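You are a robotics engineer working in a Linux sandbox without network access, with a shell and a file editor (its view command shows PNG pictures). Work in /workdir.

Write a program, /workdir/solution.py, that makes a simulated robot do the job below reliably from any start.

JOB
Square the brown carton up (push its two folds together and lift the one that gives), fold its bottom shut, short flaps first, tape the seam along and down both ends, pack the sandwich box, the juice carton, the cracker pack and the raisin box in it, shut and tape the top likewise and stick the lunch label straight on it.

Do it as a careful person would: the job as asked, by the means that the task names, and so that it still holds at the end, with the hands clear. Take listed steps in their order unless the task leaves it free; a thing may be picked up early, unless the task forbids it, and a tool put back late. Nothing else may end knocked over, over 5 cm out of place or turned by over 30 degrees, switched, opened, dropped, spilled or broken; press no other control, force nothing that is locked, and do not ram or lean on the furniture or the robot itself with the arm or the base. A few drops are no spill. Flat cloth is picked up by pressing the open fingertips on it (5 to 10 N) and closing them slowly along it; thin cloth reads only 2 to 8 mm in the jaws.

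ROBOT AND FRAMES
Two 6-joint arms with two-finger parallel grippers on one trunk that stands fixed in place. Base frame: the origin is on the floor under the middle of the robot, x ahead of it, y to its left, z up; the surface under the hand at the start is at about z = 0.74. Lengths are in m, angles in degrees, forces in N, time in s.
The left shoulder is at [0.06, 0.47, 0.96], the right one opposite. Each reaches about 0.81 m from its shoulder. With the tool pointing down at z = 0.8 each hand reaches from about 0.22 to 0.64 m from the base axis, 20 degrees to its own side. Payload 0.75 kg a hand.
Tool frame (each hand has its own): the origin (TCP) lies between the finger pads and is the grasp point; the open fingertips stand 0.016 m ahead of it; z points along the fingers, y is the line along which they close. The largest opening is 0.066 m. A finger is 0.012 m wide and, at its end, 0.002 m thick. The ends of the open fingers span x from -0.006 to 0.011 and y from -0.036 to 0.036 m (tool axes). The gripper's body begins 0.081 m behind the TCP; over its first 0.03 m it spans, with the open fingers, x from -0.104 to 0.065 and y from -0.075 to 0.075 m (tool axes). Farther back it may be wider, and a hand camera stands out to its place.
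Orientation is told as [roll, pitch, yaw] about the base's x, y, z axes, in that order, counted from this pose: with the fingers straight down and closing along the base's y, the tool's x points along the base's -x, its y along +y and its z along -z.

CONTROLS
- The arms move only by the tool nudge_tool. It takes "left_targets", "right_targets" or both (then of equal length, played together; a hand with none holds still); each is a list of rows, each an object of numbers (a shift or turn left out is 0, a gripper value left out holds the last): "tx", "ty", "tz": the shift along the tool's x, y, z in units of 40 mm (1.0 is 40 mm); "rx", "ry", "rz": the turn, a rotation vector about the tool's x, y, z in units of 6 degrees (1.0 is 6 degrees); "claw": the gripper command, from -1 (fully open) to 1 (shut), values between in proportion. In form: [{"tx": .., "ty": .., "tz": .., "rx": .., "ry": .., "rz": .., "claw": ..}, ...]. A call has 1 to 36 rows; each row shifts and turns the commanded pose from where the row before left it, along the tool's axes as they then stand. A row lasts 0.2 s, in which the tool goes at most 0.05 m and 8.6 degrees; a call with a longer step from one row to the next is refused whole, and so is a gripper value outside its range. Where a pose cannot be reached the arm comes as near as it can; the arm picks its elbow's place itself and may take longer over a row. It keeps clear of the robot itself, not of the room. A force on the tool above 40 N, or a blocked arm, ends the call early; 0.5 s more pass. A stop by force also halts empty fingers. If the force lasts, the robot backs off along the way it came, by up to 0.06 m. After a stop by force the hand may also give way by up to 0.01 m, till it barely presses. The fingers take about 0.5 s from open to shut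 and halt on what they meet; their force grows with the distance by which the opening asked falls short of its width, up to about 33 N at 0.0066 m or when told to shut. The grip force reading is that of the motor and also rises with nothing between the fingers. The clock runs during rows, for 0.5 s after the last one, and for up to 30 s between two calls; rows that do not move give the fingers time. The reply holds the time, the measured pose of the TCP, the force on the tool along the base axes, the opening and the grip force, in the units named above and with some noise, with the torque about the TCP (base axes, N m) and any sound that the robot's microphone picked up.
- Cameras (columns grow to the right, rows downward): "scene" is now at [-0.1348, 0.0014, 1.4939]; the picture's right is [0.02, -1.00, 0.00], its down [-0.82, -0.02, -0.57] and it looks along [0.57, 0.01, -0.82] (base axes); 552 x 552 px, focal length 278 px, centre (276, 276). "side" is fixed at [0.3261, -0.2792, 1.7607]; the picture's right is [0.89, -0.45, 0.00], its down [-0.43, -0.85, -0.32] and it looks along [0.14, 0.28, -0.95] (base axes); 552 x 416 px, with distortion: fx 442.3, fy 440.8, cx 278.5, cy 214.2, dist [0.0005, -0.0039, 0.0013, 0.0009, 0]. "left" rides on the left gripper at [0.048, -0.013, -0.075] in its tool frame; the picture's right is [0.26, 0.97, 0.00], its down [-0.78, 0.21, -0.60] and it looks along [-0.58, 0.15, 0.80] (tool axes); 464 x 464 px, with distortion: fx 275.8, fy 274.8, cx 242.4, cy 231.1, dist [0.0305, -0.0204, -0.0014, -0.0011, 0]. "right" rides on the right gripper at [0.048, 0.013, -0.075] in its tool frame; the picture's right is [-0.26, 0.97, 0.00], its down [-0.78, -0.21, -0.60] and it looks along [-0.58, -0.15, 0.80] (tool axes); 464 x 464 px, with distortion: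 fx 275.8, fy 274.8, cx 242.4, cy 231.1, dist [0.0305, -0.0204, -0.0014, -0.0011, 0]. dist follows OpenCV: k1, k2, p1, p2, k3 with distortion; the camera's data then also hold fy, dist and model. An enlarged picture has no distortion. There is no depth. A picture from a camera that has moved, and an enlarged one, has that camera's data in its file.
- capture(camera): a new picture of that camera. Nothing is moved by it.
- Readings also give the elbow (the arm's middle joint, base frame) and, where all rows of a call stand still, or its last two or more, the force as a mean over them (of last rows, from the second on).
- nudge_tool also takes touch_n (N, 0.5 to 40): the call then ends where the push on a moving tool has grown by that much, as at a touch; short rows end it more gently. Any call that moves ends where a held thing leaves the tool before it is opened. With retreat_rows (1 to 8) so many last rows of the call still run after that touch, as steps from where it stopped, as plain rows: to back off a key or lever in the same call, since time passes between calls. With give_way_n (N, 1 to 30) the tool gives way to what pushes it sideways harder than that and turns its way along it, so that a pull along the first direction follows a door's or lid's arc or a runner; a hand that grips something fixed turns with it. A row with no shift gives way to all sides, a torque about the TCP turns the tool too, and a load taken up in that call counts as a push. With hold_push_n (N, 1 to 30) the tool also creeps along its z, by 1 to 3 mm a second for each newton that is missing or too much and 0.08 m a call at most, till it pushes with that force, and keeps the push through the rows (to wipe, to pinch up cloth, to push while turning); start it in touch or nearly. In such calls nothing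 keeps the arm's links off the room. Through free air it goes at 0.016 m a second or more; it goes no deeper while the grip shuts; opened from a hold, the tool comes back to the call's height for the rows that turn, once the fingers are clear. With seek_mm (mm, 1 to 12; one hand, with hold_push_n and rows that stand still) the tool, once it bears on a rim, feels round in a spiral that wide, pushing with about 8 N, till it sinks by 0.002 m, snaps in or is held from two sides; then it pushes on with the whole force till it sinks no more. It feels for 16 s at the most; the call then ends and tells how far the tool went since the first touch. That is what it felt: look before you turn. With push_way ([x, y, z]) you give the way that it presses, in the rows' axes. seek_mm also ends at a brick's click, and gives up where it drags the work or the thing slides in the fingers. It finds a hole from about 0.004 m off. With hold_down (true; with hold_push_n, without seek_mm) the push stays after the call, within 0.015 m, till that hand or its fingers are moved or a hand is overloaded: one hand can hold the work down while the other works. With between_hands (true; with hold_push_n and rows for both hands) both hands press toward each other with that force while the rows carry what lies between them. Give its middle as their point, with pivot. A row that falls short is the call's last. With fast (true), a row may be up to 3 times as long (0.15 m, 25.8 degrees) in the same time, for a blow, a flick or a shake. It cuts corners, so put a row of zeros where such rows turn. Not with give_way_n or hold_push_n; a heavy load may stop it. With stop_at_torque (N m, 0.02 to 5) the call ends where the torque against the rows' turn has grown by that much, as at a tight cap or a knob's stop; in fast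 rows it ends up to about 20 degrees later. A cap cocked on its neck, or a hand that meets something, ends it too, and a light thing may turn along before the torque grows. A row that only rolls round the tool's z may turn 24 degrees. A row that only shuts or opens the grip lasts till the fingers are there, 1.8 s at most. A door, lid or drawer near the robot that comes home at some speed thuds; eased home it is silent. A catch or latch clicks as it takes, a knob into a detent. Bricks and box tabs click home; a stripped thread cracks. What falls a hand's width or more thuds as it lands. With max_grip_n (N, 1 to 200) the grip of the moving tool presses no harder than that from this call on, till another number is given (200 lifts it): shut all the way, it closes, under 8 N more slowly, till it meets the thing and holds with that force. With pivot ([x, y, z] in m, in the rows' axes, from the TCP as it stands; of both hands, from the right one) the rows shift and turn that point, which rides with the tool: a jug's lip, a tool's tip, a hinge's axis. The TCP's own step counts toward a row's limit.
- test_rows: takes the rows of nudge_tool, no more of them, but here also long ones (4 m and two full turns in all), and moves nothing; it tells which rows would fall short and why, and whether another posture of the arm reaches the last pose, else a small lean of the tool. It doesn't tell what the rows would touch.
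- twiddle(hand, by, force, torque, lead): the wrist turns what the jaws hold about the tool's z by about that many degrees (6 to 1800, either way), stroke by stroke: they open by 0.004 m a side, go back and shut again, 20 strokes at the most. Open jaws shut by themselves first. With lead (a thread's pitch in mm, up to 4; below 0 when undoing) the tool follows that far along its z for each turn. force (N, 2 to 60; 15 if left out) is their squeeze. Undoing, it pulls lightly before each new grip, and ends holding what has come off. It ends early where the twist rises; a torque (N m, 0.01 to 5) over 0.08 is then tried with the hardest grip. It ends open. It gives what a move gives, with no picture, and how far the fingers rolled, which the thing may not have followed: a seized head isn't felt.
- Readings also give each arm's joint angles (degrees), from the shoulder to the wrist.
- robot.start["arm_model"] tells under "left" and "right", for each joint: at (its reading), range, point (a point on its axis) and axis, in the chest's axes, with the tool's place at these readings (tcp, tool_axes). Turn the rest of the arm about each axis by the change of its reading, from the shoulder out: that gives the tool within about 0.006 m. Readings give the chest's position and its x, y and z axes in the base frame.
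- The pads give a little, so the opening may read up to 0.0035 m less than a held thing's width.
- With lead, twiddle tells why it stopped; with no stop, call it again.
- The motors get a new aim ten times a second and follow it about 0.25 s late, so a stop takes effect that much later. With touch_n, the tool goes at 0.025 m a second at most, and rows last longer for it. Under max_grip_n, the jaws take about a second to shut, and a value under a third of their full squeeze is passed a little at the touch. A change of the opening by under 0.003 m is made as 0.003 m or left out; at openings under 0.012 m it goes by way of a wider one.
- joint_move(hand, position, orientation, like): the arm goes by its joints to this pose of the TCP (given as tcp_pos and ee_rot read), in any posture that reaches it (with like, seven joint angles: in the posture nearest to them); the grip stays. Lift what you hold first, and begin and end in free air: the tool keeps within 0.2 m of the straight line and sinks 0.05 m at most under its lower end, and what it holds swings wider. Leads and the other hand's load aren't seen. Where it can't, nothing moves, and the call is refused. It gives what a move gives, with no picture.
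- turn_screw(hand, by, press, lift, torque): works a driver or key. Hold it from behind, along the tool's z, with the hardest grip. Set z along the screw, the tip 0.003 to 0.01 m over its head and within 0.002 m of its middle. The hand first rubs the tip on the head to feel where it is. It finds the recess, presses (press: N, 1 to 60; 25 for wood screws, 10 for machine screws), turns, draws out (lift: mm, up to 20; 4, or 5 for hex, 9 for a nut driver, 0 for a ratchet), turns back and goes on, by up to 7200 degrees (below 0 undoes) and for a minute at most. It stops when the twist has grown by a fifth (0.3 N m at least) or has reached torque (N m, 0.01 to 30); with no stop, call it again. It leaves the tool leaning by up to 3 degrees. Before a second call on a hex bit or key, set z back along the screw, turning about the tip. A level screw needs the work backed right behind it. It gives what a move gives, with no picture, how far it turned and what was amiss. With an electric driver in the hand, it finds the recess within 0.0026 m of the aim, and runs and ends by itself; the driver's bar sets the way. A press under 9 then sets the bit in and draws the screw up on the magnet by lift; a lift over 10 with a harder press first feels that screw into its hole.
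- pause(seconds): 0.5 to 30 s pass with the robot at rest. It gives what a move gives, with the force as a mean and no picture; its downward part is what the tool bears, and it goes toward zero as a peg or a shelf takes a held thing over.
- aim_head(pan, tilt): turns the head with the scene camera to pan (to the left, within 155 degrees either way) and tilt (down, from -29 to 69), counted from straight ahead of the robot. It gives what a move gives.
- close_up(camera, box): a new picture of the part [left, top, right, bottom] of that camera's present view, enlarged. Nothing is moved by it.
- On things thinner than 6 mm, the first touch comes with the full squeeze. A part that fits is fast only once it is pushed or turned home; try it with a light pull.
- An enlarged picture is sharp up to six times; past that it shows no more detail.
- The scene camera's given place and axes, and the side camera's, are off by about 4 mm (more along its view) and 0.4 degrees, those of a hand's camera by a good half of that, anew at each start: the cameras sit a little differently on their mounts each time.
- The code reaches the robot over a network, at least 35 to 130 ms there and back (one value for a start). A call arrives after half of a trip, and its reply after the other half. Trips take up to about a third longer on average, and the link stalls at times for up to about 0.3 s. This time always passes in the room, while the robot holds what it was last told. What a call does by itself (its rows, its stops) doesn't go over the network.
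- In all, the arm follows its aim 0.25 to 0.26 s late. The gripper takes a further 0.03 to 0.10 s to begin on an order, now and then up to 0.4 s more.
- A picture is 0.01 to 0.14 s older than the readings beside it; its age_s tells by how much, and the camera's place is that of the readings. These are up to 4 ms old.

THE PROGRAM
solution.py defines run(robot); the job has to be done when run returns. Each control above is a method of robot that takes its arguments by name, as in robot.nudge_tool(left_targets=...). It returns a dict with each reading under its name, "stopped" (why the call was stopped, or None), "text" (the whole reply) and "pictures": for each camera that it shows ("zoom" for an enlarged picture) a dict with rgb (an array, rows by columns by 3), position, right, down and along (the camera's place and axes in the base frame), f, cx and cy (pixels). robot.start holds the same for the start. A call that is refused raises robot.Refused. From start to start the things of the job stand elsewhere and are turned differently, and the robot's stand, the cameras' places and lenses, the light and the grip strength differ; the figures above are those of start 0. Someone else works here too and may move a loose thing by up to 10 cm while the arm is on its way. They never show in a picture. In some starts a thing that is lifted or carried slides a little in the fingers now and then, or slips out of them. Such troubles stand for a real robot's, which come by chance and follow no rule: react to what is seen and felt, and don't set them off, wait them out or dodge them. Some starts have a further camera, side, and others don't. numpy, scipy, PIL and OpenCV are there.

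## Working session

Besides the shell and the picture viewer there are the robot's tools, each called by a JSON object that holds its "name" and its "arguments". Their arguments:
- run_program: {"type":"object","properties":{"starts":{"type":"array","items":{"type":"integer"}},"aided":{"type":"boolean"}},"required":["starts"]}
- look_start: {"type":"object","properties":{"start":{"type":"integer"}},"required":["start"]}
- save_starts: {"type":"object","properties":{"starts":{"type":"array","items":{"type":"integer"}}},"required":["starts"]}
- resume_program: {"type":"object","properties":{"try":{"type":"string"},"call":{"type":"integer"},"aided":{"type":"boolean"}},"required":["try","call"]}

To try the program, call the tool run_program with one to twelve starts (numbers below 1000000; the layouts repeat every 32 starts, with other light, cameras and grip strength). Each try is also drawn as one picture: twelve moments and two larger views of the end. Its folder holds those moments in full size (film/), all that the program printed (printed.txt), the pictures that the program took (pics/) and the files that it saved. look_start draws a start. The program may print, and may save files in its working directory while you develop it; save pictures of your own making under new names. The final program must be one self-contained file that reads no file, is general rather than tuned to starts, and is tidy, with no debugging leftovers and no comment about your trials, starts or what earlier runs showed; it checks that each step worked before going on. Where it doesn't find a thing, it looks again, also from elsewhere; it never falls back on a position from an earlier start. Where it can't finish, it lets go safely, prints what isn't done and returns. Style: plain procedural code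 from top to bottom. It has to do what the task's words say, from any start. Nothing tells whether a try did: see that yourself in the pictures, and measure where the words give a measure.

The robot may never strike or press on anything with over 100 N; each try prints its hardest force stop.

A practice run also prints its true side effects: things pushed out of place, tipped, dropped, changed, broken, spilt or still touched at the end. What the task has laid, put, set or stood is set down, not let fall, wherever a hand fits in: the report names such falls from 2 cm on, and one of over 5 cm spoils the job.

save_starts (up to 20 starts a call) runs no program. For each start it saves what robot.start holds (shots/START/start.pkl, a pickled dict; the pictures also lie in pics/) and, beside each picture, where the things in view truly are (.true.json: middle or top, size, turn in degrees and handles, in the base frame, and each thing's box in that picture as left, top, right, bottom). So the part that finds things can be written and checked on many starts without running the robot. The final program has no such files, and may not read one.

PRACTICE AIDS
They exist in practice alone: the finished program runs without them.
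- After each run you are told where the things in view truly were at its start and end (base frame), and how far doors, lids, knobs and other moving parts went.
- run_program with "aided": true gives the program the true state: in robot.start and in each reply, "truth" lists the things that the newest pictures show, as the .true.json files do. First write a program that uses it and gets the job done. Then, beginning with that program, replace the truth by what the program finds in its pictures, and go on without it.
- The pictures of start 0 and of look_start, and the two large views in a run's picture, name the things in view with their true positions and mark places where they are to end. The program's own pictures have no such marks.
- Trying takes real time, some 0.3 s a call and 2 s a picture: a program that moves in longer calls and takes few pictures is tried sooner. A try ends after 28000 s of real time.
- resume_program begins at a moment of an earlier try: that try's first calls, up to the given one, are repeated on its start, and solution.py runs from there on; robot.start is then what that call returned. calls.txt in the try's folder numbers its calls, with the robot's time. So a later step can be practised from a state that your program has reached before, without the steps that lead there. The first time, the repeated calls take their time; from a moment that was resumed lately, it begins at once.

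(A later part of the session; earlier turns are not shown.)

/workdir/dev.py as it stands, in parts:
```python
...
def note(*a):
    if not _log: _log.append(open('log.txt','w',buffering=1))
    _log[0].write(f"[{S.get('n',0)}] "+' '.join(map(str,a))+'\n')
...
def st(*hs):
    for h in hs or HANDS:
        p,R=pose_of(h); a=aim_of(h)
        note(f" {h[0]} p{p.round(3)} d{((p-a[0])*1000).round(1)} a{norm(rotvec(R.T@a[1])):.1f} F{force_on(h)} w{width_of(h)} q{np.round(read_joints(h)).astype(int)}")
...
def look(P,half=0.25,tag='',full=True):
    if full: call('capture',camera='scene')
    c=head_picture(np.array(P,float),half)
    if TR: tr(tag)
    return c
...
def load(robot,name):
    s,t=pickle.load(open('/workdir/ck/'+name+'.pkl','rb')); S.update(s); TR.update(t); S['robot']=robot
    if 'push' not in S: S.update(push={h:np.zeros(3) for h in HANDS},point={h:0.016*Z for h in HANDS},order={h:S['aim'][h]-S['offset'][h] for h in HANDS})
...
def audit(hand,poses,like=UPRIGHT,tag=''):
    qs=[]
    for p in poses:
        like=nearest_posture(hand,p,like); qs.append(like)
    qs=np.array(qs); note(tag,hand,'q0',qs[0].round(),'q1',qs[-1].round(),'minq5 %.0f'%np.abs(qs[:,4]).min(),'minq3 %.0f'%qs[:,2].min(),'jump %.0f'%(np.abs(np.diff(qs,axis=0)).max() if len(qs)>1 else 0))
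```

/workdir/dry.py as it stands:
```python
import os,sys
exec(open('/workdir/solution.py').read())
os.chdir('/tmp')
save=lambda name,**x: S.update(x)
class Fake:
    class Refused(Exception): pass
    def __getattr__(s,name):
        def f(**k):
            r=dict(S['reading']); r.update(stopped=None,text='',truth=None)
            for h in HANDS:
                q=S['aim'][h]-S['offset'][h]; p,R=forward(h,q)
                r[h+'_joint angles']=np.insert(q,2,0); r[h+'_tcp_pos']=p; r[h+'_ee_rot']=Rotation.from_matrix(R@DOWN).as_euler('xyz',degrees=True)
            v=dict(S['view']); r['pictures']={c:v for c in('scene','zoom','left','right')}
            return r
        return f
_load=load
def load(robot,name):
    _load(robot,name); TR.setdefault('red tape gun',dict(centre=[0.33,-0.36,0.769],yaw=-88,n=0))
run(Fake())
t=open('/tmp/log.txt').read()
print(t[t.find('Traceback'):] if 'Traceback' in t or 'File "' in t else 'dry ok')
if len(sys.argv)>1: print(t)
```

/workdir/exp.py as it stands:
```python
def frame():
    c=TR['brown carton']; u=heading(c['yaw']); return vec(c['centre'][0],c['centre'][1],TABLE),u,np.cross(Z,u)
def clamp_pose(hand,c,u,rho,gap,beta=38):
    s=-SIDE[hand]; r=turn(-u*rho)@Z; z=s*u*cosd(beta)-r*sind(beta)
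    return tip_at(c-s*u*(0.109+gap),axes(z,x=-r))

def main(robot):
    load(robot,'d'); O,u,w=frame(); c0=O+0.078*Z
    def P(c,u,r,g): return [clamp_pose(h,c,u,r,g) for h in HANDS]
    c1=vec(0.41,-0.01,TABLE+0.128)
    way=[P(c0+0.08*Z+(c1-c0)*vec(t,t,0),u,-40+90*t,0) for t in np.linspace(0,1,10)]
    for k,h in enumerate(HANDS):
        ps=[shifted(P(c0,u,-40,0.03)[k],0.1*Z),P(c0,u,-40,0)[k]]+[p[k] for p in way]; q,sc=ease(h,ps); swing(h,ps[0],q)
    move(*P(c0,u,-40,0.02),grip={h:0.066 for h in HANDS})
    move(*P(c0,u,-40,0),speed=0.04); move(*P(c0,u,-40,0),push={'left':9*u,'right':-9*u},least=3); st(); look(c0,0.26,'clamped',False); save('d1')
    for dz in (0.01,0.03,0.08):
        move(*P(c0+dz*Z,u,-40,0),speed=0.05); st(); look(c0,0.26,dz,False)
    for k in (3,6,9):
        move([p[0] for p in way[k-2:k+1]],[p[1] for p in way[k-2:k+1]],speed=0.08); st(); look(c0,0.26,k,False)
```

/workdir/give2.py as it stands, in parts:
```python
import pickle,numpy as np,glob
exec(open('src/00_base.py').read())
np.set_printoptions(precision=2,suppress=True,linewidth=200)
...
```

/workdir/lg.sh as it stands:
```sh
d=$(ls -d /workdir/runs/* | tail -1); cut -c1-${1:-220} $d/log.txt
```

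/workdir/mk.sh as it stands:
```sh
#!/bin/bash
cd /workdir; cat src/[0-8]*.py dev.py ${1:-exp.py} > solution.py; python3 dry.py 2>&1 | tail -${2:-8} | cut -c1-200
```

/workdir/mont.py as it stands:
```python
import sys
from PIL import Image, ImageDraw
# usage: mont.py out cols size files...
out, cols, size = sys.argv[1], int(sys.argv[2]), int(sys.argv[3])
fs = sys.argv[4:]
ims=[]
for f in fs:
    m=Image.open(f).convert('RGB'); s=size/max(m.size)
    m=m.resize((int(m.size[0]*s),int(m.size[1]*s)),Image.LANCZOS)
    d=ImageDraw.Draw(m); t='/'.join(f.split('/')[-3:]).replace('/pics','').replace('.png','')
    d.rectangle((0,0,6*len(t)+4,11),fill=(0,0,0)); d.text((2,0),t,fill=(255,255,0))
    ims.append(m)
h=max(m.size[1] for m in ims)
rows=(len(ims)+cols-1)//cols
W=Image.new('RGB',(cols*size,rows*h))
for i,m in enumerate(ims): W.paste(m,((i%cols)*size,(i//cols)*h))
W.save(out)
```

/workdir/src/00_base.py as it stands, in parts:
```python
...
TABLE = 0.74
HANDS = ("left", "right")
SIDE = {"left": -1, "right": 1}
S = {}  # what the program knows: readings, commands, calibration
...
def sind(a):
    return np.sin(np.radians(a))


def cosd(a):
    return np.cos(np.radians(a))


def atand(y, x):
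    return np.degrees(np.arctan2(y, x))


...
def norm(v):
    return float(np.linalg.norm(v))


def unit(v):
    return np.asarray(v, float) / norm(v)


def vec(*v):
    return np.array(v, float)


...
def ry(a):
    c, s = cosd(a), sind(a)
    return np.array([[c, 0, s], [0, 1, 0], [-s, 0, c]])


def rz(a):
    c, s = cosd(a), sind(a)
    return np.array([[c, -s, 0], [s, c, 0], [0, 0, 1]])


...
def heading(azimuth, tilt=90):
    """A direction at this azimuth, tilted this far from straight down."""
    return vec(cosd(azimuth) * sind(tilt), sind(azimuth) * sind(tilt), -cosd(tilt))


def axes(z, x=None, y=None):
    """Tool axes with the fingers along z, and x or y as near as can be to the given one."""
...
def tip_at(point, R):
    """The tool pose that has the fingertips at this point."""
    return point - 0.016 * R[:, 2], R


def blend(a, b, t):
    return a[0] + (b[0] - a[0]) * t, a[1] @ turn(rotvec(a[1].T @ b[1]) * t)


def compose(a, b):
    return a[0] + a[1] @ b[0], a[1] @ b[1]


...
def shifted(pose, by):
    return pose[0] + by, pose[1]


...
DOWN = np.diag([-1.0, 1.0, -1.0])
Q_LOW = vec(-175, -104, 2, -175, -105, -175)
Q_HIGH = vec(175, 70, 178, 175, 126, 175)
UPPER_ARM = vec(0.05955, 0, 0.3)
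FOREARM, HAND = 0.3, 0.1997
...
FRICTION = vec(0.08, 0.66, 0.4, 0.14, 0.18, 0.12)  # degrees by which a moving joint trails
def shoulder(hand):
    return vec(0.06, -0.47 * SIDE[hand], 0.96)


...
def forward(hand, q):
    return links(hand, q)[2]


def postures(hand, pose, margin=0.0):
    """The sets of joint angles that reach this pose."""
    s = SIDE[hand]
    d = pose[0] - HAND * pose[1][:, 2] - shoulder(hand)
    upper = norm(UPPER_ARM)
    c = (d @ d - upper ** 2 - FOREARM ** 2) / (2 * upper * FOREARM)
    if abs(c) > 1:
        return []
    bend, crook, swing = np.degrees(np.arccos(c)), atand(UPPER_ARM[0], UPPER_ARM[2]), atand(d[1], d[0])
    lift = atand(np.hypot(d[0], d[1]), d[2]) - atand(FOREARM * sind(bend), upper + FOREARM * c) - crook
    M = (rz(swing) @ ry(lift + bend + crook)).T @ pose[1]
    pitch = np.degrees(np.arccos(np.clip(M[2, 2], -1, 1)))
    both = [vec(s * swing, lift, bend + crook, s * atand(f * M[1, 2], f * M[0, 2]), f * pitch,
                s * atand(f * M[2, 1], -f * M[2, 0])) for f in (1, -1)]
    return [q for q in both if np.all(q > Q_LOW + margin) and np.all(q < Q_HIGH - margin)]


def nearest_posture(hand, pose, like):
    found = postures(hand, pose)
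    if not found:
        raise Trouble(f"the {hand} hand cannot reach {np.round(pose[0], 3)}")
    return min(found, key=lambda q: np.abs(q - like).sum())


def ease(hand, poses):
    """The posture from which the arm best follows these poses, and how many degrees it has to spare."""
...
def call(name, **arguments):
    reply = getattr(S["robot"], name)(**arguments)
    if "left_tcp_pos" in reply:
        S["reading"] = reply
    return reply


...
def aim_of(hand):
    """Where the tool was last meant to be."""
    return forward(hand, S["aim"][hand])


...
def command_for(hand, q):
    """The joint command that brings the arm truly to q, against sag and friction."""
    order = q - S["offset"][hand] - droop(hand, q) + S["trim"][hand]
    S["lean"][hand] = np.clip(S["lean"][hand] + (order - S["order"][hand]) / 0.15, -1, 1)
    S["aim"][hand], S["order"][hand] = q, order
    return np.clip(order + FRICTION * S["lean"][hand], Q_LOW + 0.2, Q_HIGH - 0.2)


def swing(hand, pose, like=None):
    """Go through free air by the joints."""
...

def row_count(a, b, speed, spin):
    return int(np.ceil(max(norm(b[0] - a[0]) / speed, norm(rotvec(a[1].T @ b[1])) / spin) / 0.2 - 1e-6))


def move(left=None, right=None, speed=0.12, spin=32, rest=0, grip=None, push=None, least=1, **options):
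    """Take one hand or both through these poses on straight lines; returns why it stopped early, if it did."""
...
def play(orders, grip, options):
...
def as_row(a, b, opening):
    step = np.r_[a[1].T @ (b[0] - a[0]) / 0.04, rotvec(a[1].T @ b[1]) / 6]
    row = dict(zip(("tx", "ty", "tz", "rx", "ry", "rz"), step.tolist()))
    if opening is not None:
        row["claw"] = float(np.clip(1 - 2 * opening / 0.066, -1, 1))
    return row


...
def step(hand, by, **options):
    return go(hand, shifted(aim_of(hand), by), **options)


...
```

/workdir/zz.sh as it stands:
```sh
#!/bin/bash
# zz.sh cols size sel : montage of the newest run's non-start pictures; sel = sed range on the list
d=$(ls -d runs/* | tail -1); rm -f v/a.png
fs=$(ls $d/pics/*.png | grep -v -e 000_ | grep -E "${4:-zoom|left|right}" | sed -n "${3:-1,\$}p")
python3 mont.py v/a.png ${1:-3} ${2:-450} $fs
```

View /workdir/v/a.png

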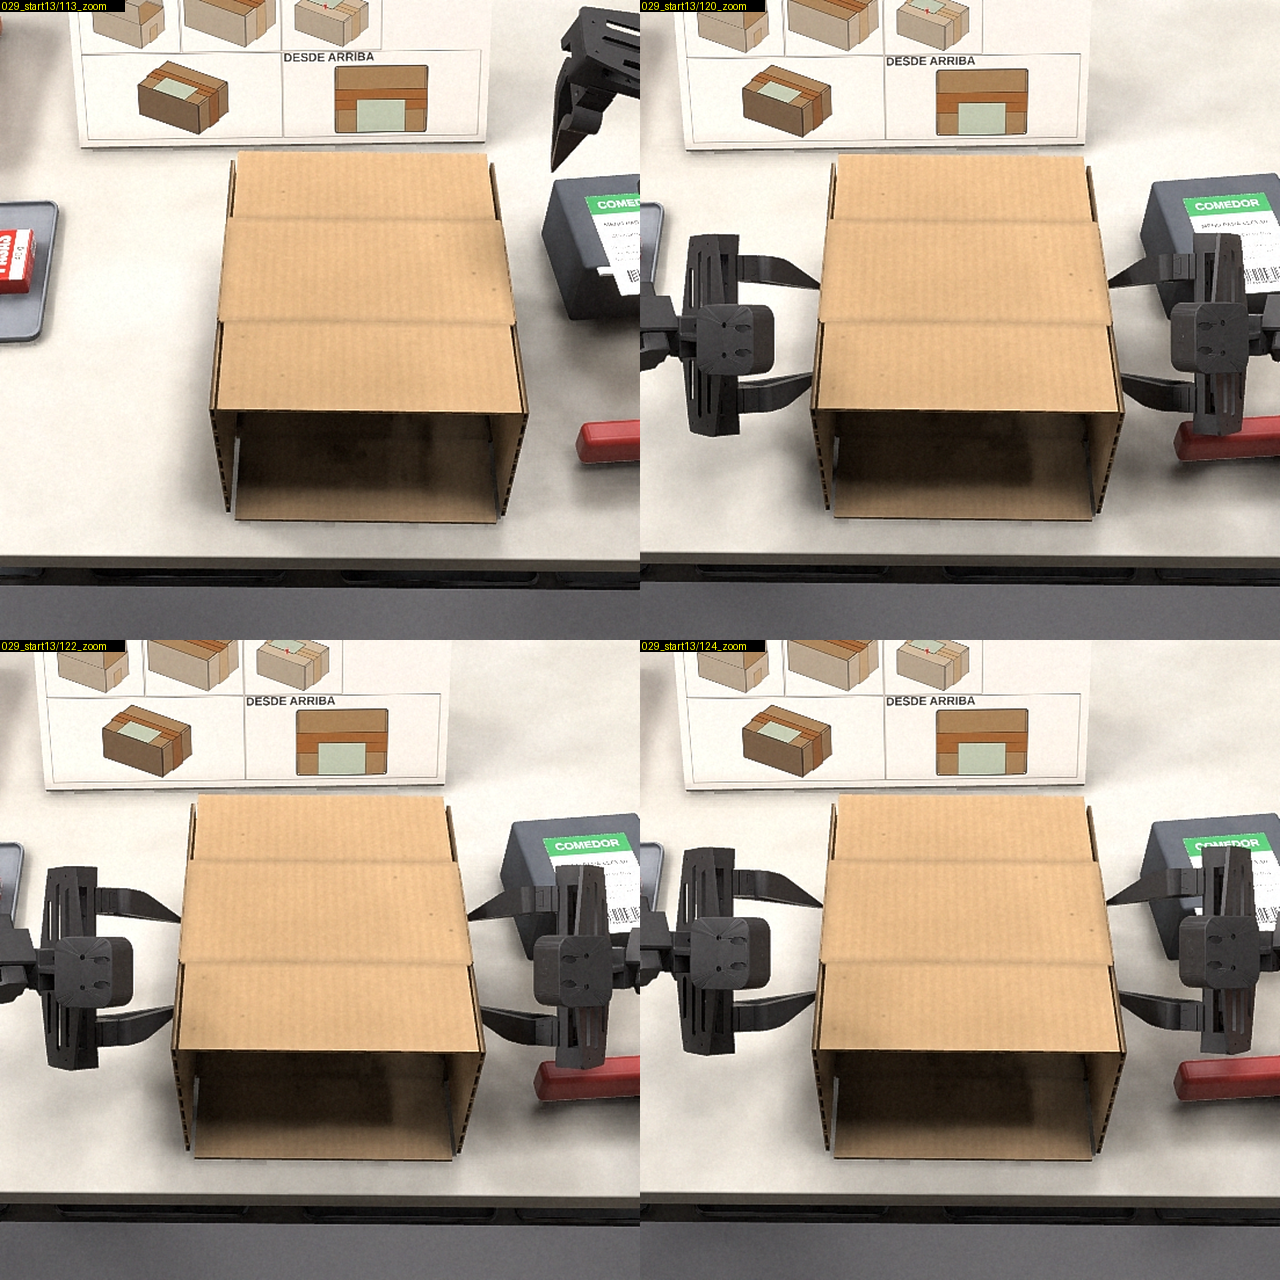

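```bash
cd /workdir; python3 - <<'E'
s=open('/workdir/exp.py').read()
s=s[:s.index('def main(')]+'''
def main(robot):
    load(robot,'d1'); O,u,w=frame(); c0=O+0.085*Z
    def P(c,r,g,b): return [clamp_pose(h,c,u,r,g,b) for h in HANDS]
    for b,f,g in ((38,20,0.066),(25,9,0.066),(12,9,0.066),(25,9,0)):
        move(*P(c0,-40,0.01,b),push={h:0*Z for h in HANDS},grip={h:g for h in HANDS},least=4)
        move(*P(c0,-40,0,b),speed=0.04); move(*P(c0,-40,0,b),push={'left':f*u,'right':-f*u},least=4)
        move(*P(c0+0.025*Z,-40,0,b),speed=0.04); st(); look(c0,0.26,(b,f,g),False)
        move(*P(c0,-40,0,b),speed=0.04); st()
        move(*P(c0,-40,0.01,b),push={h:0*Z for h in HANDS},least=4)
'''
open('/workdir/exp.py','w').write(s)
E
./mk.sh
```

```text
dry ok
```

{"name": "resume_program", "arguments": {"try": "029_start13", "call": 95, "aided": true}}

```text
start 13: the program ran to its end; ended at 174 s after 28 calls; force stops 0; side effects: none; picture: runs/030_start13/film.png
truly, at the start (base frame, m): brown carton middle [0.434, 0.088, 0.742], turned -79.0 degrees; sandwich box middle [0.519, 0.501, 0.764], turned 3.0 degrees; brown carton inside top [0.391, 0.079, 0.818], turned -79.0 degrees; juice carton middle [0.524, 0.423, 0.763], turned 3.0 degrees; cracker pack middle [0.527, 0.35, 0.758], turned 3.0 degrees; raisin box middle [0.531, 0.28, 0.755], turned 3.0 degrees; lunch label middle [0.506, -0.289, 0.815], turned -84.0 degrees; brown carton back bottom flap middle [0.375, -0.076, 0.751], turned to 0.0 degrees (shut 90.0, open 0.0); brown carton back wall middle [0.462, -0.06, 0.751], turned to 178.0 degrees (shut 90.0, open 0.0); brown carton front bottom flap middle [0.347, 0.071, 0.742], turned to 0.0 degrees (shut 90.0, open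 0.0); brown carton left bottom flap middle [0.345, 0.102, 0.748], turned to 0.0 degrees (shut 90.0, open 0.0); brown carton left wall middle [0.429, 0.117, 0.748], turned to 2.0 degrees (shut 90.0, open 0.0); brown carton back top flap middle [0.549, -0.043, 0.751], turned to 0.0 degrees (shut 90.0, open 0.0); brown carton front top flap middle [0.522, 0.104, 0.742], turned to 0.0 degrees (shut 90.0, open 0.0); brown carton left top flap middle [0.512, 0.133, 0.748], turned to 0.0 degrees (shut 90.0, open 0.0); lunch tray middle [0.525, 0.393, 0.745], turned 3.0 degrees
truly, at the end (base frame, m): brown carton middle [0.396, -0.035, 0.742], turned -89.0 degrees; sandwich box middle [0.519, 0.501, 0.764], turned 3.0 degrees; juice carton middle [0.524, 0.423, 0.763], turned 3.0 degrees; cracker pack middle [0.527, 0.35, 0.758], turned 3.0 degrees; raisin box middle [0.531, 0.28, 0.755], turned 3.0 degrees; lunch label middle [0.506, -0.289, 0.815], turned -84.0 degrees; brown carton left wall middle [0.395, 0.071, 0.819], turned to 88.9 degrees (shut 90.0, open 0.0); brown carton right wall middle [0.397, -0.143, 0.819], turned to 88.9 degrees (shut 90.0, open 0.0); brown carton left top flap middle [0.48, 0.071, 0.819], turned to -0.0 degrees (shut 90.0, open 0.0); brown carton right top flap middle [0.482, -0.142, 0.818], turned to 0.0 degrees (shut 90.0, open 0.0); brown carton right bottom flap middle [0.312, -0.144, 0.818], turned to 0.0 degrees (shut 90.0, open 0.0); brown carton left bottom flap middle [0.31, 0.07, 0.819], turned to -0.0 degrees (shut 90.0, open 0.0); brown carton back wall middle [0.396, -0.038, 0.895], turned to 91.1 degrees (shut 90.0, open 0.0); brown carton back top flap middle [0.485, -0.037, 0.895], turned to 0.0 degrees (shut 90.0,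 open 0.0); brown carton back bottom flap middle [0.307, -0.038, 0.895], turned to 0.0 degrees (shut 90.0, open 0.0); brown carton front bottom flap middle [0.307, -0.036, 0.742], turned to 0.1 degrees (shut 90.0, open 0.0)
truly, parts that move: brown carton back bottom flap turns from 90 (shut) to 0 (open) degrees: 0 at the start, 0 to 0 on the way, 0 at the end; brown carton back wall turns from 90 (shut) to 0 (open) degrees: 178 at the start, 88.6 to 178 on the way, 91.1 at the end; brown carton front bottom flap turns from 90 (shut) to 0 (open) degrees: 0 at the start, 0 to 0.2 on the way, 0.1 at the end; brown carton left bottom flap turns from 90 (shut) to 0 (open) degrees: 0 at the start, 0 to 0 on the way, -0 at the end; brown carton left wall turns from 90 (shut) to 0 (open) degrees: 2 at the start, 2 to 91.4 on the way, 88.9 at the end; brown carton back top flap turns from 90 (shut) to 0 (open) degrees: 0 at the start, 0 to 0 on the way, 0 at the end; brown carton front top flap turns from 90 (shut) to 0 (open) degrees: 0 at the start, 0 to 0 on the way, 0 at the end; brown carton left top flap turns from 90 (shut) to 0 (open) degrees: 0 at the start, 0 to 0 on the way, -0 at the end
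```

```bash
cd /workdir; ./lg.sh | grep -v q0
```

```text
[99]  l p[0.396 0.079 0.856] d[ 1.1 -0.8 -1.3] a0.4 F[ 6.7 12.2 -8.3] w0.0657 q[ 43  26 122 -40 -32 -25]
[99]  r p[ 0.397 -0.165  0.857] d[ 2.4 -1.1 -1. ] a0.8 F[  6.7 -14.   -8.9] w0.066 q[ 30  20 133 -45 -42 -24]
[100] (38, 20, 0.066) c[0.401, -0.037, 0.742] y-89.0 t0 lw=90 rw=90
[101]  l p[0.395 0.079 0.833] d[ 0.4 -0.7  0.8] a0.3 F[-5.  24.2  4.1] w0.0657 q[ 43  30 121 -37 -35 -29]
[101]  r p[ 0.395 -0.165  0.832] d[ 0.6 -1.  -0.7] a0.7 F[ -6.2 -24.    4.8] w0.066 q[ 30  25 132 -42 -45 -27]
[106]  l p[0.398 0.081 0.855] d[ 1.6 -0.5 -0.1] a0.2 F[ 7.4  3.9 -8. ] w0.0657 q[ 37  32 120 -52 -49 -20]
[106]  r p[ 0.398 -0.166  0.854] d[ 1.3 -0.7 -0.7] a0.2 F[ 6.9 -7.4 -8.9] w0.066 q[ 24  28 129 -57 -60 -21]
[107] (25, 9, 0.066) c[0.401, -0.036, 0.742] y-89.0 t0 lw=89 rw=89
[108]  l p[0.396 0.082 0.831] d[-0.8  0.2  0.6] a0.2 F[-5.1 12.4  4.4] w0.0657 q[ 37  36 120 -50 -52 -23]
[108]  r p[ 0.396 -0.165  0.831] d[-0.2  0.1  0.4] a0.2 F[ -5.  -10.4   5.6] w0.066 q[ 24  32 129 -55 -62 -24]
[113]  l p[0.398 0.081 0.85 ] d[-1.3 -1.4 -2.2] a0.5 F[  4.9   4.2 -10.4] w0.0653 q[ 33  40 115 -62 -65 -18]
[113]  r p[ 0.399 -0.167  0.852] d[ 0.6 -0.6 -0.7] a0.6 F[ 6.2 -5.7 -9.6] w0.066 q[ 19  36 123 -66 -74 -19]
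[114] (12, 9, 0.066) c[0.401, -0.037, 0.765] y-89.0 t0 lw=90 rw=90
[115]  l p[0.398 0.082 0.827] d[-0.7 -0.3 -0.8] a0.3 F[-6.1 12.1  4.7] w0.0653 q[ 32  44 114 -60 -66 -20]
[115]  r p[ 0.398 -0.166  0.83 ] d[-0.5  0.4  2.8] a0.5 F[ -5.5 -10.8   7.9] w0.066 q[ 20  40 122 -65 -75 -22]
[120]  l p[0.398 0.082 0.854] d[ 1.1  0.2 -1.3] a0.2 F[ 5.9  4.4 -8.5] w0.0 q[ 37  32 120 -52 -50 -20]
[120]  r p[ 0.396 -0.165  0.855] d[-1.1  0.  -0.5] a0.3 F[ 6.  -6.4 -8.9] w0.0 q[ 24  28 130 -57 -59 -21]
[121] (25, 9, 0) c[0.396, -0.035, 0.742] y-89.0 t0 lw=90 rw=90
[122]  l p[0.398 0.082 0.83 ] d[0.9 0.8 0.3] a0.5 F[-5.2 12.4  5.2] w0.0 q[ 37  36 120 -50 -52 -23]
[122]  r p[ 0.395 -0.165  0.831] d[-2.   0.4  0.6] a0.3 F[ -4.7 -11.4   5.1] w0.0 q[ 24  32 129 -55 -62 -25]
```

```bash
cd /workdir
python3 - <<'E'
s=open('/workdir/exp.py').read()
s=s[:s.index('def main(')]+'''
def ready(way):
    for h in HANDS:
        q,sc=ease(h,way[h]); audit(h,way[h],q,round(sc)); swing(h,way[h][0],q)
def main(robot):
    load(robot,'d'); O,u,w=frame(); c0=O+0.079*Z; c1=vec(0.40,-0.01,TABLE+0.1275)
    M0=np.column_stack([w,-u,Z]); 
    def P(h,c,M,back=0): return compose((c,M),(vec(-0.098-back,-SIDE[h]*0.107,0.011),axes(heading(0,85),x=-Z)))
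    def turn_way(h): return [P(h,vec(*(c0+(c1-c0)*t)[:2],TABLE+0.012+0.079*cosd(90*t)+0.1275*sind(90*t)),blend((c0,M0),(c0,ry(90)),t)[1]) for t in np.linspace(0,1,10)]
    ready({h:[shifted(P(h,c0,M0,0.07),0.05*Z),P(h,c0,M0,0.06),P(h,c0,M0)]+turn_way(h) for h in HANDS})
    move(*[[P(h,c0,M0,0.06),P(h,c0,M0)] for h in HANDS],grip={h:0.05 for h in HANDS},speed=0.08); look(c0,0.26,'at',False)
    move(*[P(h,c0,M0) for h in HANDS],grip={h:0 for h in HANDS},least=5); st()
    move(*[turn_way(h) for h in HANDS],speed=0.1); st(); look(c1,0.26,'turned',False)
    move(*[P(h,c1,ry(90)) for h in HANDS],speed=0.03); move(*[P(h,c1,ry(90)) for h in HANDS],grip={h:0.04 for h in HANDS},least=4)
    move(*[P(h,c1,ry(90),0.06) for h in HANDS]); look(c1,0.26,'stands',False); save('e')
    u=-Y; w=X; c=c1; rim=TABLE+0.174
    def ori(t,fw=0.15): return axes(unit(-Z*cosd(t)+u*sind(t)+fw*X),x=-w)
    def F(h,phi,off=0.0055):
        s=-SIDE[h]; d=s*u*sind(phi)+Z*cosd(phi); n=-s*u*cosd(phi)+Z*sind(phi); t=np.interp(phi,(0,90,135),(35,27,22))
        return tip_at(vec(c[0]+0.012,c[1],rim)-s*u*0.105+0.06*d+off*n,ori(s*t,0.12))
    move(*[[shifted(F(h,0,0.03),0.04*Z),F(h,0,0.03)] for h in HANDS],grip={h:0 for h in HANDS})
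    for top,hold in ((90,0),(130,0),(130,15)):
        an=np.arange(0,top+1,10); move(*[[F(h,a) for a in an] for h in HANDS],speed=0.07); st(); look(c,0.26,top,False)
        if hold: call('pause',seconds=hold)
        an=np.arange(top,-1,-10); move(*[[F(h,a,0.012) for a in an] for h in HANDS],speed=0.07); call('pause',seconds=3); look(c,0.26,'free',False)
    save('f')
'''
open('/workdir/exp.py','w').write(s)
E
./mk.sh; python3 dry.py v | grep q0
```

```text
dry ok
[89] 17 left q0 [ 94.  41. 105. -84.  88. 146.] q1 [45. 36. 52.  4. 95. 46.] minq5 60 minq3 52 jump 17
[90] 4 right q0 [ 95.  33. 126. -84.  87. 160.] q1 [44. 32. 59.  3. 93. 44.] minq5 56 minq3 59 jump 20
```

{"name": "resume_program", "arguments": {"try": "028_start13", "call": 89, "aided": true}}

```text
start 13: the program ran to its end; ended at 132 s after 1 calls; force stops 0; side effects: none; picture: runs/031_start13/film.png
truly, at the start (base frame, m): brown carton middle [0.434, 0.088, 0.742], turned -79.0 degrees; sandwich box middle [0.519, 0.501, 0.764], turned 3.0 degrees; brown carton inside top [0.391, 0.079, 0.818], turned -79.0 degrees; juice carton middle [0.524, 0.423, 0.763], turned 3.0 degrees; cracker pack middle [0.527, 0.35, 0.758], turned 3.0 degrees; raisin box middle [0.531, 0.28, 0.755], turned 3.0 degrees; lunch label middle [0.506, -0.289, 0.815], turned -84.0 degrees; brown carton back bottom flap middle [0.375, -0.076, 0.751], turned to 0.0 degrees (shut 90.0, open 0.0); brown carton back wall middle [0.462, -0.06, 0.751], turned to 178.0 degrees (shut 90.0, open 0.0); brown carton front bottom flap middle [0.347, 0.071, 0.742], turned to 0.0 degrees (shut 90.0, open 0.0); brown carton left bottom flap middle [0.345, 0.102, 0.748], turned to 0.0 degrees (shut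 90.0, open 0.0); brown carton left wall middle [0.429, 0.117, 0.748], turned to 2.0 degrees (shut 90.0, open 0.0); brown carton back top flap middle [0.549, -0.043, 0.751], turned to 0.0 degrees (shut 90.0, open 0.0); brown carton front top flap middle [0.522, 0.104, 0.742], turned to 0.0 degrees (shut 90.0, open 0.0); brown carton left top flap middle [0.512, 0.133, 0.748], turned to 0.0 degrees (shut 90.0, open 0.0); lunch tray middle [0.525, 0.393, 0.745], turned 3.0 degrees
truly, at the end (base frame, m): brown carton middle [0.401, -0.045, 0.742], turned -90.0 degrees; sandwich box middle [0.519, 0.501, 0.764], turned 3.0 degrees; juice carton middle [0.524, 0.423, 0.763], turned 3.0 degrees; cracker pack middle [0.527, 0.35, 0.758], turned 3.0 degrees; raisin box middle [0.531, 0.28, 0.755], turned 3.0 degrees; lunch label middle [0.506, -0.289, 0.815], turned -84.0 degrees; brown carton right wall middle [0.4, -0.15, 0.819], turned to 91.4 degrees (shut 90.0, open 0.0); brown carton back wall middle [0.401, -0.041, 0.895], turned to 88.6 degrees (shut 90.0, open 0.0); brown carton right top flap middle [0.485, -0.15, 0.819], turned to 0.0 degrees (shut 90.0, open 0.0); brown carton back top flap middle [0.49, -0.042, 0.895], turned to 0.0 degrees (shut 90.0, open 0.0); brown carton right bottom flap middle [0.316, -0.149, 0.819], turned to 0.0 degrees (shut 90.0, open 0.0); brown carton back bottom flap middle [0.312, -0.04, 0.895], turned to 0.0 degrees (shut 90.0, open 0.0); label feeder middle [0.532, -0.287, 0.777], turned -84.0 degrees; red tape gun middle [0.359, -0.366, 0.769], turned -86.0 degrees; brown carton front bottom flap middle [0.312, -0.044, 0.742], turned to 0.2 degrees (shut 90.0, open 0.0); brown carton left wall middle [0.402, 0.064, 0.819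], turned to 91.4 degrees (shut 90.0, open 0.0)
truly, parts that move: brown carton back bottom flap turns from 90 (shut) to 0 (open) degrees: 0 at the start, 0 to 0 on the way, 0 at the end; brown carton back wall turns from 90 (shut) to 0 (open) degrees: 178 at the start, 88.6 to 178 on the way, 88.6 at the end; brown carton front bottom flap turns from 90 (shut) to 0 (open) degrees: 0 at the start, 0 to 0.2 on the way, 0.2 at the end; brown carton left bottom flap turns from 90 (shut) to 0 (open) degrees: 0 at the start, 0 to 0 on the way, 0 at the end; brown carton left wall turns from 90 (shut) to 0 (open) degrees: 2 at the start, 2 to 91.4 on the way, 91.4 at the end; brown carton back top flap turns from 90 (shut) to 0 (open) degrees: 0 at the start, 0 to 0 on the way, 0 at the end; brown carton front top flap turns from 90 (shut) to 0 (open) degrees: 0 at the start, 0 to 0 on the way, 0 at the end; brown carton left top flap turns from 90 (shut) to 0 (open) degrees: 0 at the start, 0 to 0 on the way, 0 at the end
```

```bash
cd /workdir; ./lg.sh | grep -v q0;  ./zz.sh 4 380 '2,9' zoom
```

```text
[90] r h in HANDS})
    ~~~~~^^^^^^^^^^^^^^^^^^^^^^^^^^^^^^^^^^^^^^^^^^^^^^^^^^^^^^^^^^^^^^^^^^^^^^^^^^^^^^^^^^^^^^^^^^^^^
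  File "solution.py", line 751, in ready
    q,sc=ease(h,way[h]); audit(h,way[h],q,round(sc)); swing(h,way[h][0],q)
                                                      ~~~~~^^^^^^^^^^^^^^^
  File "solution.py", line 270, in swing
    reply = call("joint_move", hand=hand, position=p.tolist(), orientation=angles.tolist(),
                 like=np.insert(order, 2, 0).tolist())
  File "solution.py", line 692, in call
    r=_call(name,**k); _truth(r)
  File "solution.py", line 202, in call
    reply = getattr(S["robot"], name)(**arguments)
    return self._answer()
           ~~~~~~~~~~~~^^
Refused: it found no way there; nothing moved
Traceback (most recent call last):
  File "/workdir/mont.py", line 13, in <module>
    h=max(m.size[1] for m in ims)
ValueError: max() iterable argument is empty
```

View /workdir/v/a.png

```text
The path /workdir/v/a.png does not exist. Please provide a valid path.
```

```bash
cd /workdir; python3 - <<'E'
s=open('src/00_base.py').read()
s=s.replace('''def row_count(a, b, speed, spin):''','''def travel(hand, pose, like=None, arch=0.0, **options):
    """Go through free air, the wrist on a straight line and its joints turning evenly."""
    start, end = S["aim"][hand], nearest_posture(hand, pose, S["aim"][hand] if like is None else like)
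    if start[4] * end[4] < 0 or min(abs(start[4]), abs(end[4])) < 14:
        return swing(hand, pose, end)
    first, orders = aim_of(hand), []
    wrists = [p - HAND * R[:, 2] for p, R in (first, pose)]
    count = int(max(np.abs(end - start).max() / 7, (norm(pose[0] - first[0]) + 2 * arch) / 0.035)) + 1
    for t in np.arange(1, count + 1) / count:
        q, wrist = start + (end - start) * t, wrists[0] + (wrists[1] - wrists[0]) * t
        for _ in range(3):
            q[:3] = arm_angles(hand, wrist)
            wrist = wrist + max(blend(first, pose, t)[0][2] + arch * sind(180 * t) - forward(hand, q)[0][2], 0) * Z
        S["push"][hand] = np.zeros(3)
        orders.append(forward(hand, command_for(hand, q)))
    return play({hand: orders}, {hand: options.pop("grip", None)}, options)


def row_count(a, b, speed, spin):''')
old=s[s.index('def postures('):s.index('def nearest_posture')]
new='''def arm_angles(hand, wrist):
    """The first three joint angles that put the wrist here, or as near as the arm reaches."""
    d, upper = wrist - shoulder(hand), norm(UPPER_ARM)
    c = np.clip((d @ d - upper ** 2 - FOREARM ** 2) / (2 * upper * FOREARM), -1, 1)
    bend, crook = np.degrees(np.arccos(c)), atand(UPPER_ARM[0], UPPER_ARM[2])
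    lift = atand(np.hypot(d[0], d[1]), d[2]) - atand(FOREARM * sind(bend), upper + FOREARM * c) - crook
    return vec(SIDE[hand] * atand(d[1], d[0]), lift, bend + crook)


def postures(hand, pose, margin=0.0):
    """The sets of joint angles that reach this pose."""
    s, wrist = SIDE[hand], pose[0] - HAND * pose[1][:, 2]
    if norm(wrist - shoulder(hand)) > norm(UPPER_ARM) + FOREARM:
        return []
    arm = arm_angles(hand, wrist)
    M = (rz(s * arm[0]) @ ry(arm[1] + arm[2])).T @ pose[1]
    pitch = np.degrees(np.arccos(np.clip(M[2, 2], -1, 1)))
    both = [vec(*arm, s * atand(f * M[1, 2], f * M[0, 2]), f * pitch, s * atand(f * M[2, 1], -f * M[2, 0])) for f in (1, -1)]
    return [q for q in both if np.all(q > Q_LOW + margin) and np.all(q < Q_HIGH - margin)]


'''
s=s.replace(old,new)
open('src/00_base.py','w').write(s)
s=open('exp.py').read()
s=s.replace("swing(h,way[h][0],q)","travel(h,way[h][0],q,arch=0.04); st(h)")
s=s.replace("    ready({","    travel('right',(vec(0.22,-0.3,1.0),DOWN)); ready({")
open('exp.py','w').write(s)
E
./mk.sh
```

```text
dry ok
```

{"name": "resume_program", "arguments": {"try": "028_start13", "call": 89, "aided": true}}

```text
start 13: the program ran to its end; ended at 201 s after 29 calls; force stops 0; side effects: none; picture: runs/032_start13/film.png
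truly, at the start (base frame, m): brown carton middle [0.434, 0.088, 0.742], turned -79.0 degrees; sandwich box middle [0.519, 0.501, 0.764], turned 3.0 degrees; brown carton inside top [0.391, 0.079, 0.818], turned -79.0 degrees; juice carton middle [0.524, 0.423, 0.763], turned 3.0 degrees; cracker pack middle [0.527, 0.35, 0.758], turned 3.0 degrees; raisin box middle [0.531, 0.28, 0.755], turned 3.0 degrees; lunch label middle [0.506, -0.289, 0.815], turned -84.0 degrees; brown carton back bottom flap middle [0.375, -0.076, 0.751], turned to 0.0 degrees (shut 90.0, open 0.0); brown carton back wall middle [0.462, -0.06, 0.751], turned to 178.0 degrees (shut 90.0, open 0.0); brown carton front bottom flap middle [0.347, 0.071, 0.742], turned to 0.0 degrees (shut 90.0, open 0.0); brown carton left bottom flap middle [0.345, 0.102, 0.748], turned to 0.0 degrees (shut 90.0, open 0.0); brown carton left wall middle [0.429, 0.117, 0.748], turned to 2.0 degrees (shut 90.0, open 0.0); brown carton back top flap middle [0.549, -0.043, 0.751], turned to 0.0 degrees (shut 90.0, open 0.0); brown carton front top flap middle [0.522, 0.104, 0.742], turned to 0.0 degrees (shut 90.0, open 0.0); brown carton left top flap middle [0.512, 0.133, 0.748], turned to 0.0 degrees (shut 90.0, open 0.0); lunch tray middle [0.525, 0.393, 0.745], turned 3.0 degrees
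truly, at the end (base frame, m): brown carton middle [0.401, -0.045, 0.742], turned -90.0 degrees; sandwich box middle [0.519, 0.501, 0.764], turned 3.0 degrees; juice carton middle [0.524, 0.423, 0.763], turned 3.0 degrees; cracker pack middle [0.527, 0.35, 0.758], turned 3.0 degrees; raisin box middle [0.531, 0.28, 0.755], turned 3.0 degrees; lunch label middle [0.506, -0.289, 0.815], turned -84.0 degrees; brown carton back wall middle [0.401, -0.041, 0.895], turned to 88.6 degrees (shut 90.0, open 0.0); brown carton back bottom flap middle [0.312, -0.04, 0.895], turned to 0.0 degrees (shut 90.0, open 0.0); brown carton back top flap middle [0.49, -0.042, 0.895], turned to 0.0 degrees (shut 90.0, open 0.0); brown carton right wall middle [0.4, -0.15, 0.819], turned to 91.4 degrees (shut 90.0, open 0.0); brown carton right bottom flap middle [0.316, -0.149, 0.819], turned to 0.0 degrees (shut 90.0, open 0.0); brown carton left bottom flap middle [0.317, 0.064, 0.819], turned to -0.0 degrees (shut 90.0, open 0.0); brown carton left wall middle [0.402, 0.064, 0.819], turned to 91.4 degrees (shut 90.0, open 0.0); brown carton right top flap middle [0.485, -0.15, 0.819], turned to 0.0 degrees (shut 90.0, open 0.0); brown carton left top flap middle [0.487, 0.063, 0.819], turned to -0.0 degrees (shut 90.0, open 0.0); brown carton front bottom flap middle [0.312, -0.044, 0.742], turned to 0.2 degrees (shut 90.0, open 0.0)
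truly, parts that move: brown carton back bottom flap turns from 90 (shut) to 0 (open) degrees: 0 at the start, 0 to 0 on the way, 0 at the end; brown carton back wall turns from 90 (shut) to 0 (open) degrees: 178 at the start, 88.6 to 178 on the way, 88.6 at the end; brown carton front bottom flap turns from 90 (shut) to 0 (open) degrees: 0 at the start, 0 to 0.2 on the way, 0.2 at the end; brown carton left bottom flap turns from 90 (shut) to 0 (open) degrees: 0 at the start, 0 to 0 on the way, -0 at the end; brown carton left wall turns from 90 (shut) to 0 (open) degrees: 2 at the start, 2 to 91.4 on the way, 91.4 at the end; brown carton back top flap turns from 90 (shut) to 0 (open) degrees: 0 at the start, 0 to 0 on the way, 0 at the end; brown carton front top flap turns from 90 (shut) to 0 (open) degrees: 0 at the start, 0 to 0 on the way, 0 at the end; brown carton left top flap turns from 90 (shut) to 0 (open) degrees: 0 at the start, 0 to 0 on the way, -0 at the end
```

```bash
cd /workdir; ./lg.sh | grep -v q0;  ./zz.sh 4 380 '2,9' zoom
```

```text
[91]  l p[0.237 0.072 0.887] d[3.8 9.9 7.4] a3.2 F[0.4 9.2 6.9] w0.0 q[ 94  39 107 -87  89 144]
[92]  r p[ 0.241 -0.177  0.892] d[  7.9 -24.8  12.1] a6.3 F[ 0.4 -5.3  3.8] w0.066 q[ 93  28 129 -78  84 156]
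[94] at c[0.401, -0.045, 0.742] y-90.0 t0 lw=91 rw=91
[95]  l p[0.237 0.07  0.887] d[-66.5   8.4  57.4] a3.0 F[-0.2  7.   6.5] w0.0 q[ 94  40 106 -87  89 144]
[95]  r p[ 0.241 -0.175  0.892] d[-62.  -22.8  62.1] a5.7 F[-0.5 -4.5  1.8] w0.0 q[ 93  29 129 -79  84 157]
[96]  l p[0.343 0.109 1.037] d[-68.3  12.5  59.8] a2.3 F[-8.   9.9 -5.4] w0.0 q[ 51  24  62  -1 100  54]
[96]  r p[ 0.358 -0.138  1.034] d[-53.1 -21.2  56.9] a5.4 F[-9.3 -8.7 -5.4] w0.0 q[47 22 64  5 98 53]
[97] turned c[0.401, -0.045, 0.742] y-90.0 t0 lw=91 rw=91
[101] stands c[0.401, -0.045, 0.742] y-90.0 t0 lw=91 rw=91
[101] CK e
[103]  l p[0.342 0.055 0.991] d[-68.3  12.6  57.1] a2.2 F[-3.2  5.7  0.9] w0.0 q[53 14 90  8 54 51]
[103]  r p[ 0.361 -0.085  0.99 ] d[-49.6 -22.6  56.8] a5.5 F[-2.6 -3.   1.9] w0.0 q[48 11 92 13 52 52]
[104] 90 c[0.401, -0.045, 0.742] y-90.0 t0 lw=91 rw=91
[107] free c[0.401, -0.045, 0.742] y-90.0 t0 lw=91 rw=91
[108]  l p[0.341 0.064 0.951] d[-69.2  12.8  57. ] a2.1 F[ 1.6 -0.8  4.4] w0.0 q[53 16 93  5 52 52]
[108]  r p[ 0.355 -0.097  0.95 ] d[-54.9 -25.4  55.2] a5.6 F[0.4 1.1 3.5] w0.0 q[49 13 96 10 50 52]
[109] 130 c[0.401, -0.045, 0.742] y-90.0 t0 lw=91 rw=91
[112] free c[0.401, -0.045, 0.742] y-90.0 t0 lw=91 rw=91
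[113]  l p[0.34  0.065 0.952] d[-69.6  13.3  58.1] a2.3 F[ 2.4 -1.8  3.8] w0.0 q[53 16 93  5 52 52]
[113]  r p[ 0.356 -0.098  0.95 ] d[-54.1 -26.9  55.4] a5.6 F[-0.2  0.5  4.2] w0.0 q[49 13 96 10 50 52]
[114] 130 c[0.401, -0.045, 0.742] y-90.0 t0 lw=91 rw=91
[118] free c[0.401, -0.045, 0.742] y-90.0 t0 lw=91 rw=91
[118] CK f
```

```bash
cd /workdir; cp exp.py exp_pinch.py; python3 - <<'E'
s=open('/workdir/exp.py').read()
s=s[:s.index('def main(')]+'''
def main(robot):
    load(robot,'d')
    R=axes(heading(0,85),x=-Z)
    travel('left',(vec(0.25,0.1,0.95),R),vec(94,41,105,-84,88,146)); st('left')
    for x,R in ((0.25,R),(0.30,R),(0.34,R),(0.15,DOWN),(0.2,DOWN),(0.22,DOWN),(0.24,DOWN)):
        a=S['sent']['left']; way=[a,(vec(x,0.1,0.95),R)]+[(vec(x,0.1,z),R) for z in np.arange(0.93,0.75,-0.01)]
        t=call('test_rows',left_targets=[as_row(p,q,None) for p,q in zip(way,way[1:])])['text']; note(x,t[:330].replace('\\n',' | '))
    step('left',-0.12*Z); note(S['reading']['stopped'],'|',S['reading']['text'][:500].replace('\\n',' | ')); st('left')
'''
open('/workdir/exp.py','w').write(s)
E
./mk.sh
```

```text
dry ok
```

{"name": "resume_program", "arguments": {"try": "028_start13", "call": 89}}

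```text
start 13: the program ran to its end; ended at 137 s after 9 calls; force stops 0; side effects: none; picture: runs/033_start13/film.png
truly, at the start (base frame, m): brown carton middle [0.434, 0.088, 0.742], turned -79.0 degrees; sandwich box middle [0.519, 0.501, 0.764], turned 3.0 degrees; brown carton inside top [0.391, 0.079, 0.818], turned -79.0 degrees; juice carton middle [0.524, 0.423, 0.763], turned 3.0 degrees; cracker pack middle [0.527, 0.35, 0.758], turned 3.0 degrees; raisin box middle [0.531, 0.28, 0.755], turned 3.0 degrees; lunch label middle [0.506, -0.289, 0.815], turned -84.0 degrees; brown carton back bottom flap middle [0.375, -0.076, 0.751], turned to 0.0 degrees (shut 90.0, open 0.0); brown carton back wall middle [0.462, -0.06, 0.751], turned to 178.0 degrees (shut 90.0, open 0.0); brown carton front bottom flap middle [0.347, 0.071, 0.742], turned to 0.0 degrees (shut 90.0, open 0.0); brown carton left bottom flap middle [0.345, 0.102, 0.748], turned to 0.0 degrees (shut 90.0, open 0.0); brown carton left wall middle [0.429, 0.117, 0.748], turned to 2.0 degrees (shut 90.0, open 0.0); brown carton back top flap middle [0.549, -0.043, 0.751], turned to 0.0 degrees (shut 90.0, open 0.0); brown carton front top flap middle [0.522, 0.104, 0.742], turned to 0.0 degrees (shut 90.0, open 0.0); brown carton left top flap middle [0.512, 0.133, 0.748], turned to 0.0 degrees (shut 90.0, open 0.0); lunch tray middle [0.525, 0.393, 0.745], turned 3.0 degrees
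truly, at the end (base frame, m): brown carton middle [0.401, -0.045, 0.742], turned -90.0 degrees; sandwich box middle [0.519, 0.501, 0.764], turned 3.0 degrees; juice carton middle [0.524, 0.423, 0.763], turned 3.0 degrees; cracker pack middle [0.527, 0.35, 0.758], turned 3.0 degrees; raisin box middle [0.531, 0.28, 0.755], turned 3.0 degrees; lunch label middle [0.506, -0.289, 0.815], turned -84.0 degrees; brown carton left bottom flap middle [0.317, 0.064, 0.819], turned to -0.0 degrees (shut 90.0, open 0.0); brown carton back bottom flap middle [0.312, -0.04, 0.895], turned to 0.0 degrees (shut 90.0, open 0.0); brown carton left wall middle [0.402, 0.064, 0.819], turned to 91.4 degrees (shut 90.0, open 0.0); brown carton right wall middle [0.4, -0.15, 0.819], turned to 91.4 degrees (shut 90.0, open 0.0); brown carton back wall middle [0.401, -0.041, 0.895], turned to 88.6 degrees (shut 90.0, open 0.0); brown carton right top flap middle [0.485, -0.15, 0.819], turned to 0.0 degrees (shut 90.0, open 0.0); brown carton back top flap middle [0.49, -0.042, 0.895], turned to 0.0 degrees (shut 90.0, open 0.0); brown carton right bottom flap middle [0.316, -0.149, 0.819], turned to 0.0 degrees (shut 90.0, open 0.0); brown carton front bottom flap middle [0.312, -0.044, 0.742], turned to 0.2 degrees (shut 90.0, open 0.0); brown carton left top flap middle [0.487, 0.063, 0.819], turned to -0.0 degrees (shut 90.0, open 0.0)
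truly, parts that move: brown carton back bottom flap turns from 90 (shut) to 0 (open) degrees: 0 at the start, 0 to 0 on the way, 0 at the end; brown carton back wall turns from 90 (shut) to 0 (open) degrees: 178 at the start, 88.6 to 178 on the way, 88.6 at the end; brown carton front bottom flap turns from 90 (shut) to 0 (open) degrees: 0 at the start, 0 to 0.2 on the way, 0.2 at the end; brown carton left bottom flap turns from 90 (shut) to 0 (open) degrees: 0 at the start, 0 to 0 on the way, -0 at the end; brown carton left wall turns from 90 (shut) to 0 (open) degrees: 2 at the start, 2 to 91.4 on the way, 91.4 at the end; brown carton back top flap turns from 90 (shut) to 0 (open) degrees: 0 at the start, 0 to 0 on the way, 0 at the end; brown carton front top flap turns from 90 (shut) to 0 (open) degrees: 0 at the start, 0 to 0 on the way, 0 at the end; brown carton left top flap turns from 90 (shut) to 0 (open) degrees: 0 at the start, 0 to 0 on the way, -0 at the end
```

```bash
cd /workdir; ./lg.sh 560
```

```text
[90]  l p[0.252 0.101 0.949] d[ 1.9  1.  -1. ] a0.5 F[-0.4  7.   2.4] w0.0 q[ 92  26 116 -90  87 143]
[91] 0.25 left hand would fall short: row 6, 7, 8, 9, 10, 11, 12, 13, 14, 15, 16, 17, 18, 19, 20 (row 6: the arm would meet the robot's body; short by 0.005 m and 0.0 degrees; no clear posture reaches the last pose from here)
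[92] 0.3 left hand would fall short: row 9, 10, 11, 12, 13, 14, 15, 16, 17, 18, 19, 20 (row 9: the arm would meet the robot's body; short by 0.005 m and 0.0 degrees; no clear posture reaches the last pose from here)
[93] 0.34 left hand would fall short: row 10, 11, 12, 13, 14, 15, 16, 17, 18, 19, 20 (row 10: the arm would meet the robot's body; short by 0.011 m and 0.0 degrees; no clear posture reaches the last pose from here)
[94] 0.15 left hand would fall short: row 10, 11, 12, 13, 14, 15, 16, 17, 18, 19, 20 (row 10: the arm would meet the robot's body; short by 0.004 m and 0.0 degrees; no clear posture reaches the last pose from here)
[95] 0.2 left hand would fall short: row 16, 17, 18, 19, 20 (row 16: the arm would meet the robot's body; short by 0.005 m and 0.0 degrees; no clear posture reaches the last pose from here; it does with the tool turned by [0.0, 30.0, 0.0] degrees about the base axes)
[96] 0.22 left hand would fall short: row 19, 20 (row 19: the arm would meet the robot's body; short by 0.006 m and 0.0 degrees; no clear posture reaches the last pose from here; it does with the tool turned by [0.0, 15.0, 0.0] degrees about the base axes)
[97] 0.24 left hand would fall short: row 20 (row 20: the arm would meet the robot's body; short by 0.005 m and 0.0 degrees; no clear posture reaches the last pose from here; it does with the tool turned by [-11.0, 11.0, 0.0] degrees about the base axes)
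[98] None | clock: 137.2 | left_tcp_pos: [0.2469, 0.0882, 0.8953] | left_ee_rot: [-15.9, -87.6, 12.0] | left_ft_force: [0.1, 7.6, 5.4] | left_moment: [0.02, -0.02, 0.08] | left_gripper_width: 0.0 | left_gripper_force: 23.1 | left_joint angles: [91.9, 36.2, 0.0, 115.3, -90.6, 87.0, 152.0] | left_elbow: [0.0519, 0.2449, 1.1669] | left hand out of reach, approached as far as the arm can: row 3 (row 3: the arm would meet the robot's body; short by 0.011 m and 0.0 degrees) | right_tcp_pos: [0.4078, -0.1986, 1.0049] | right_ee_rot: [2
[98]  l p[0.252 0.101 0.889] d[ 2.2  1.  58.8] a0.3 F[0.1 7.6 5.4] w0.0 q[ 92  36 115 -91  87 152]
```

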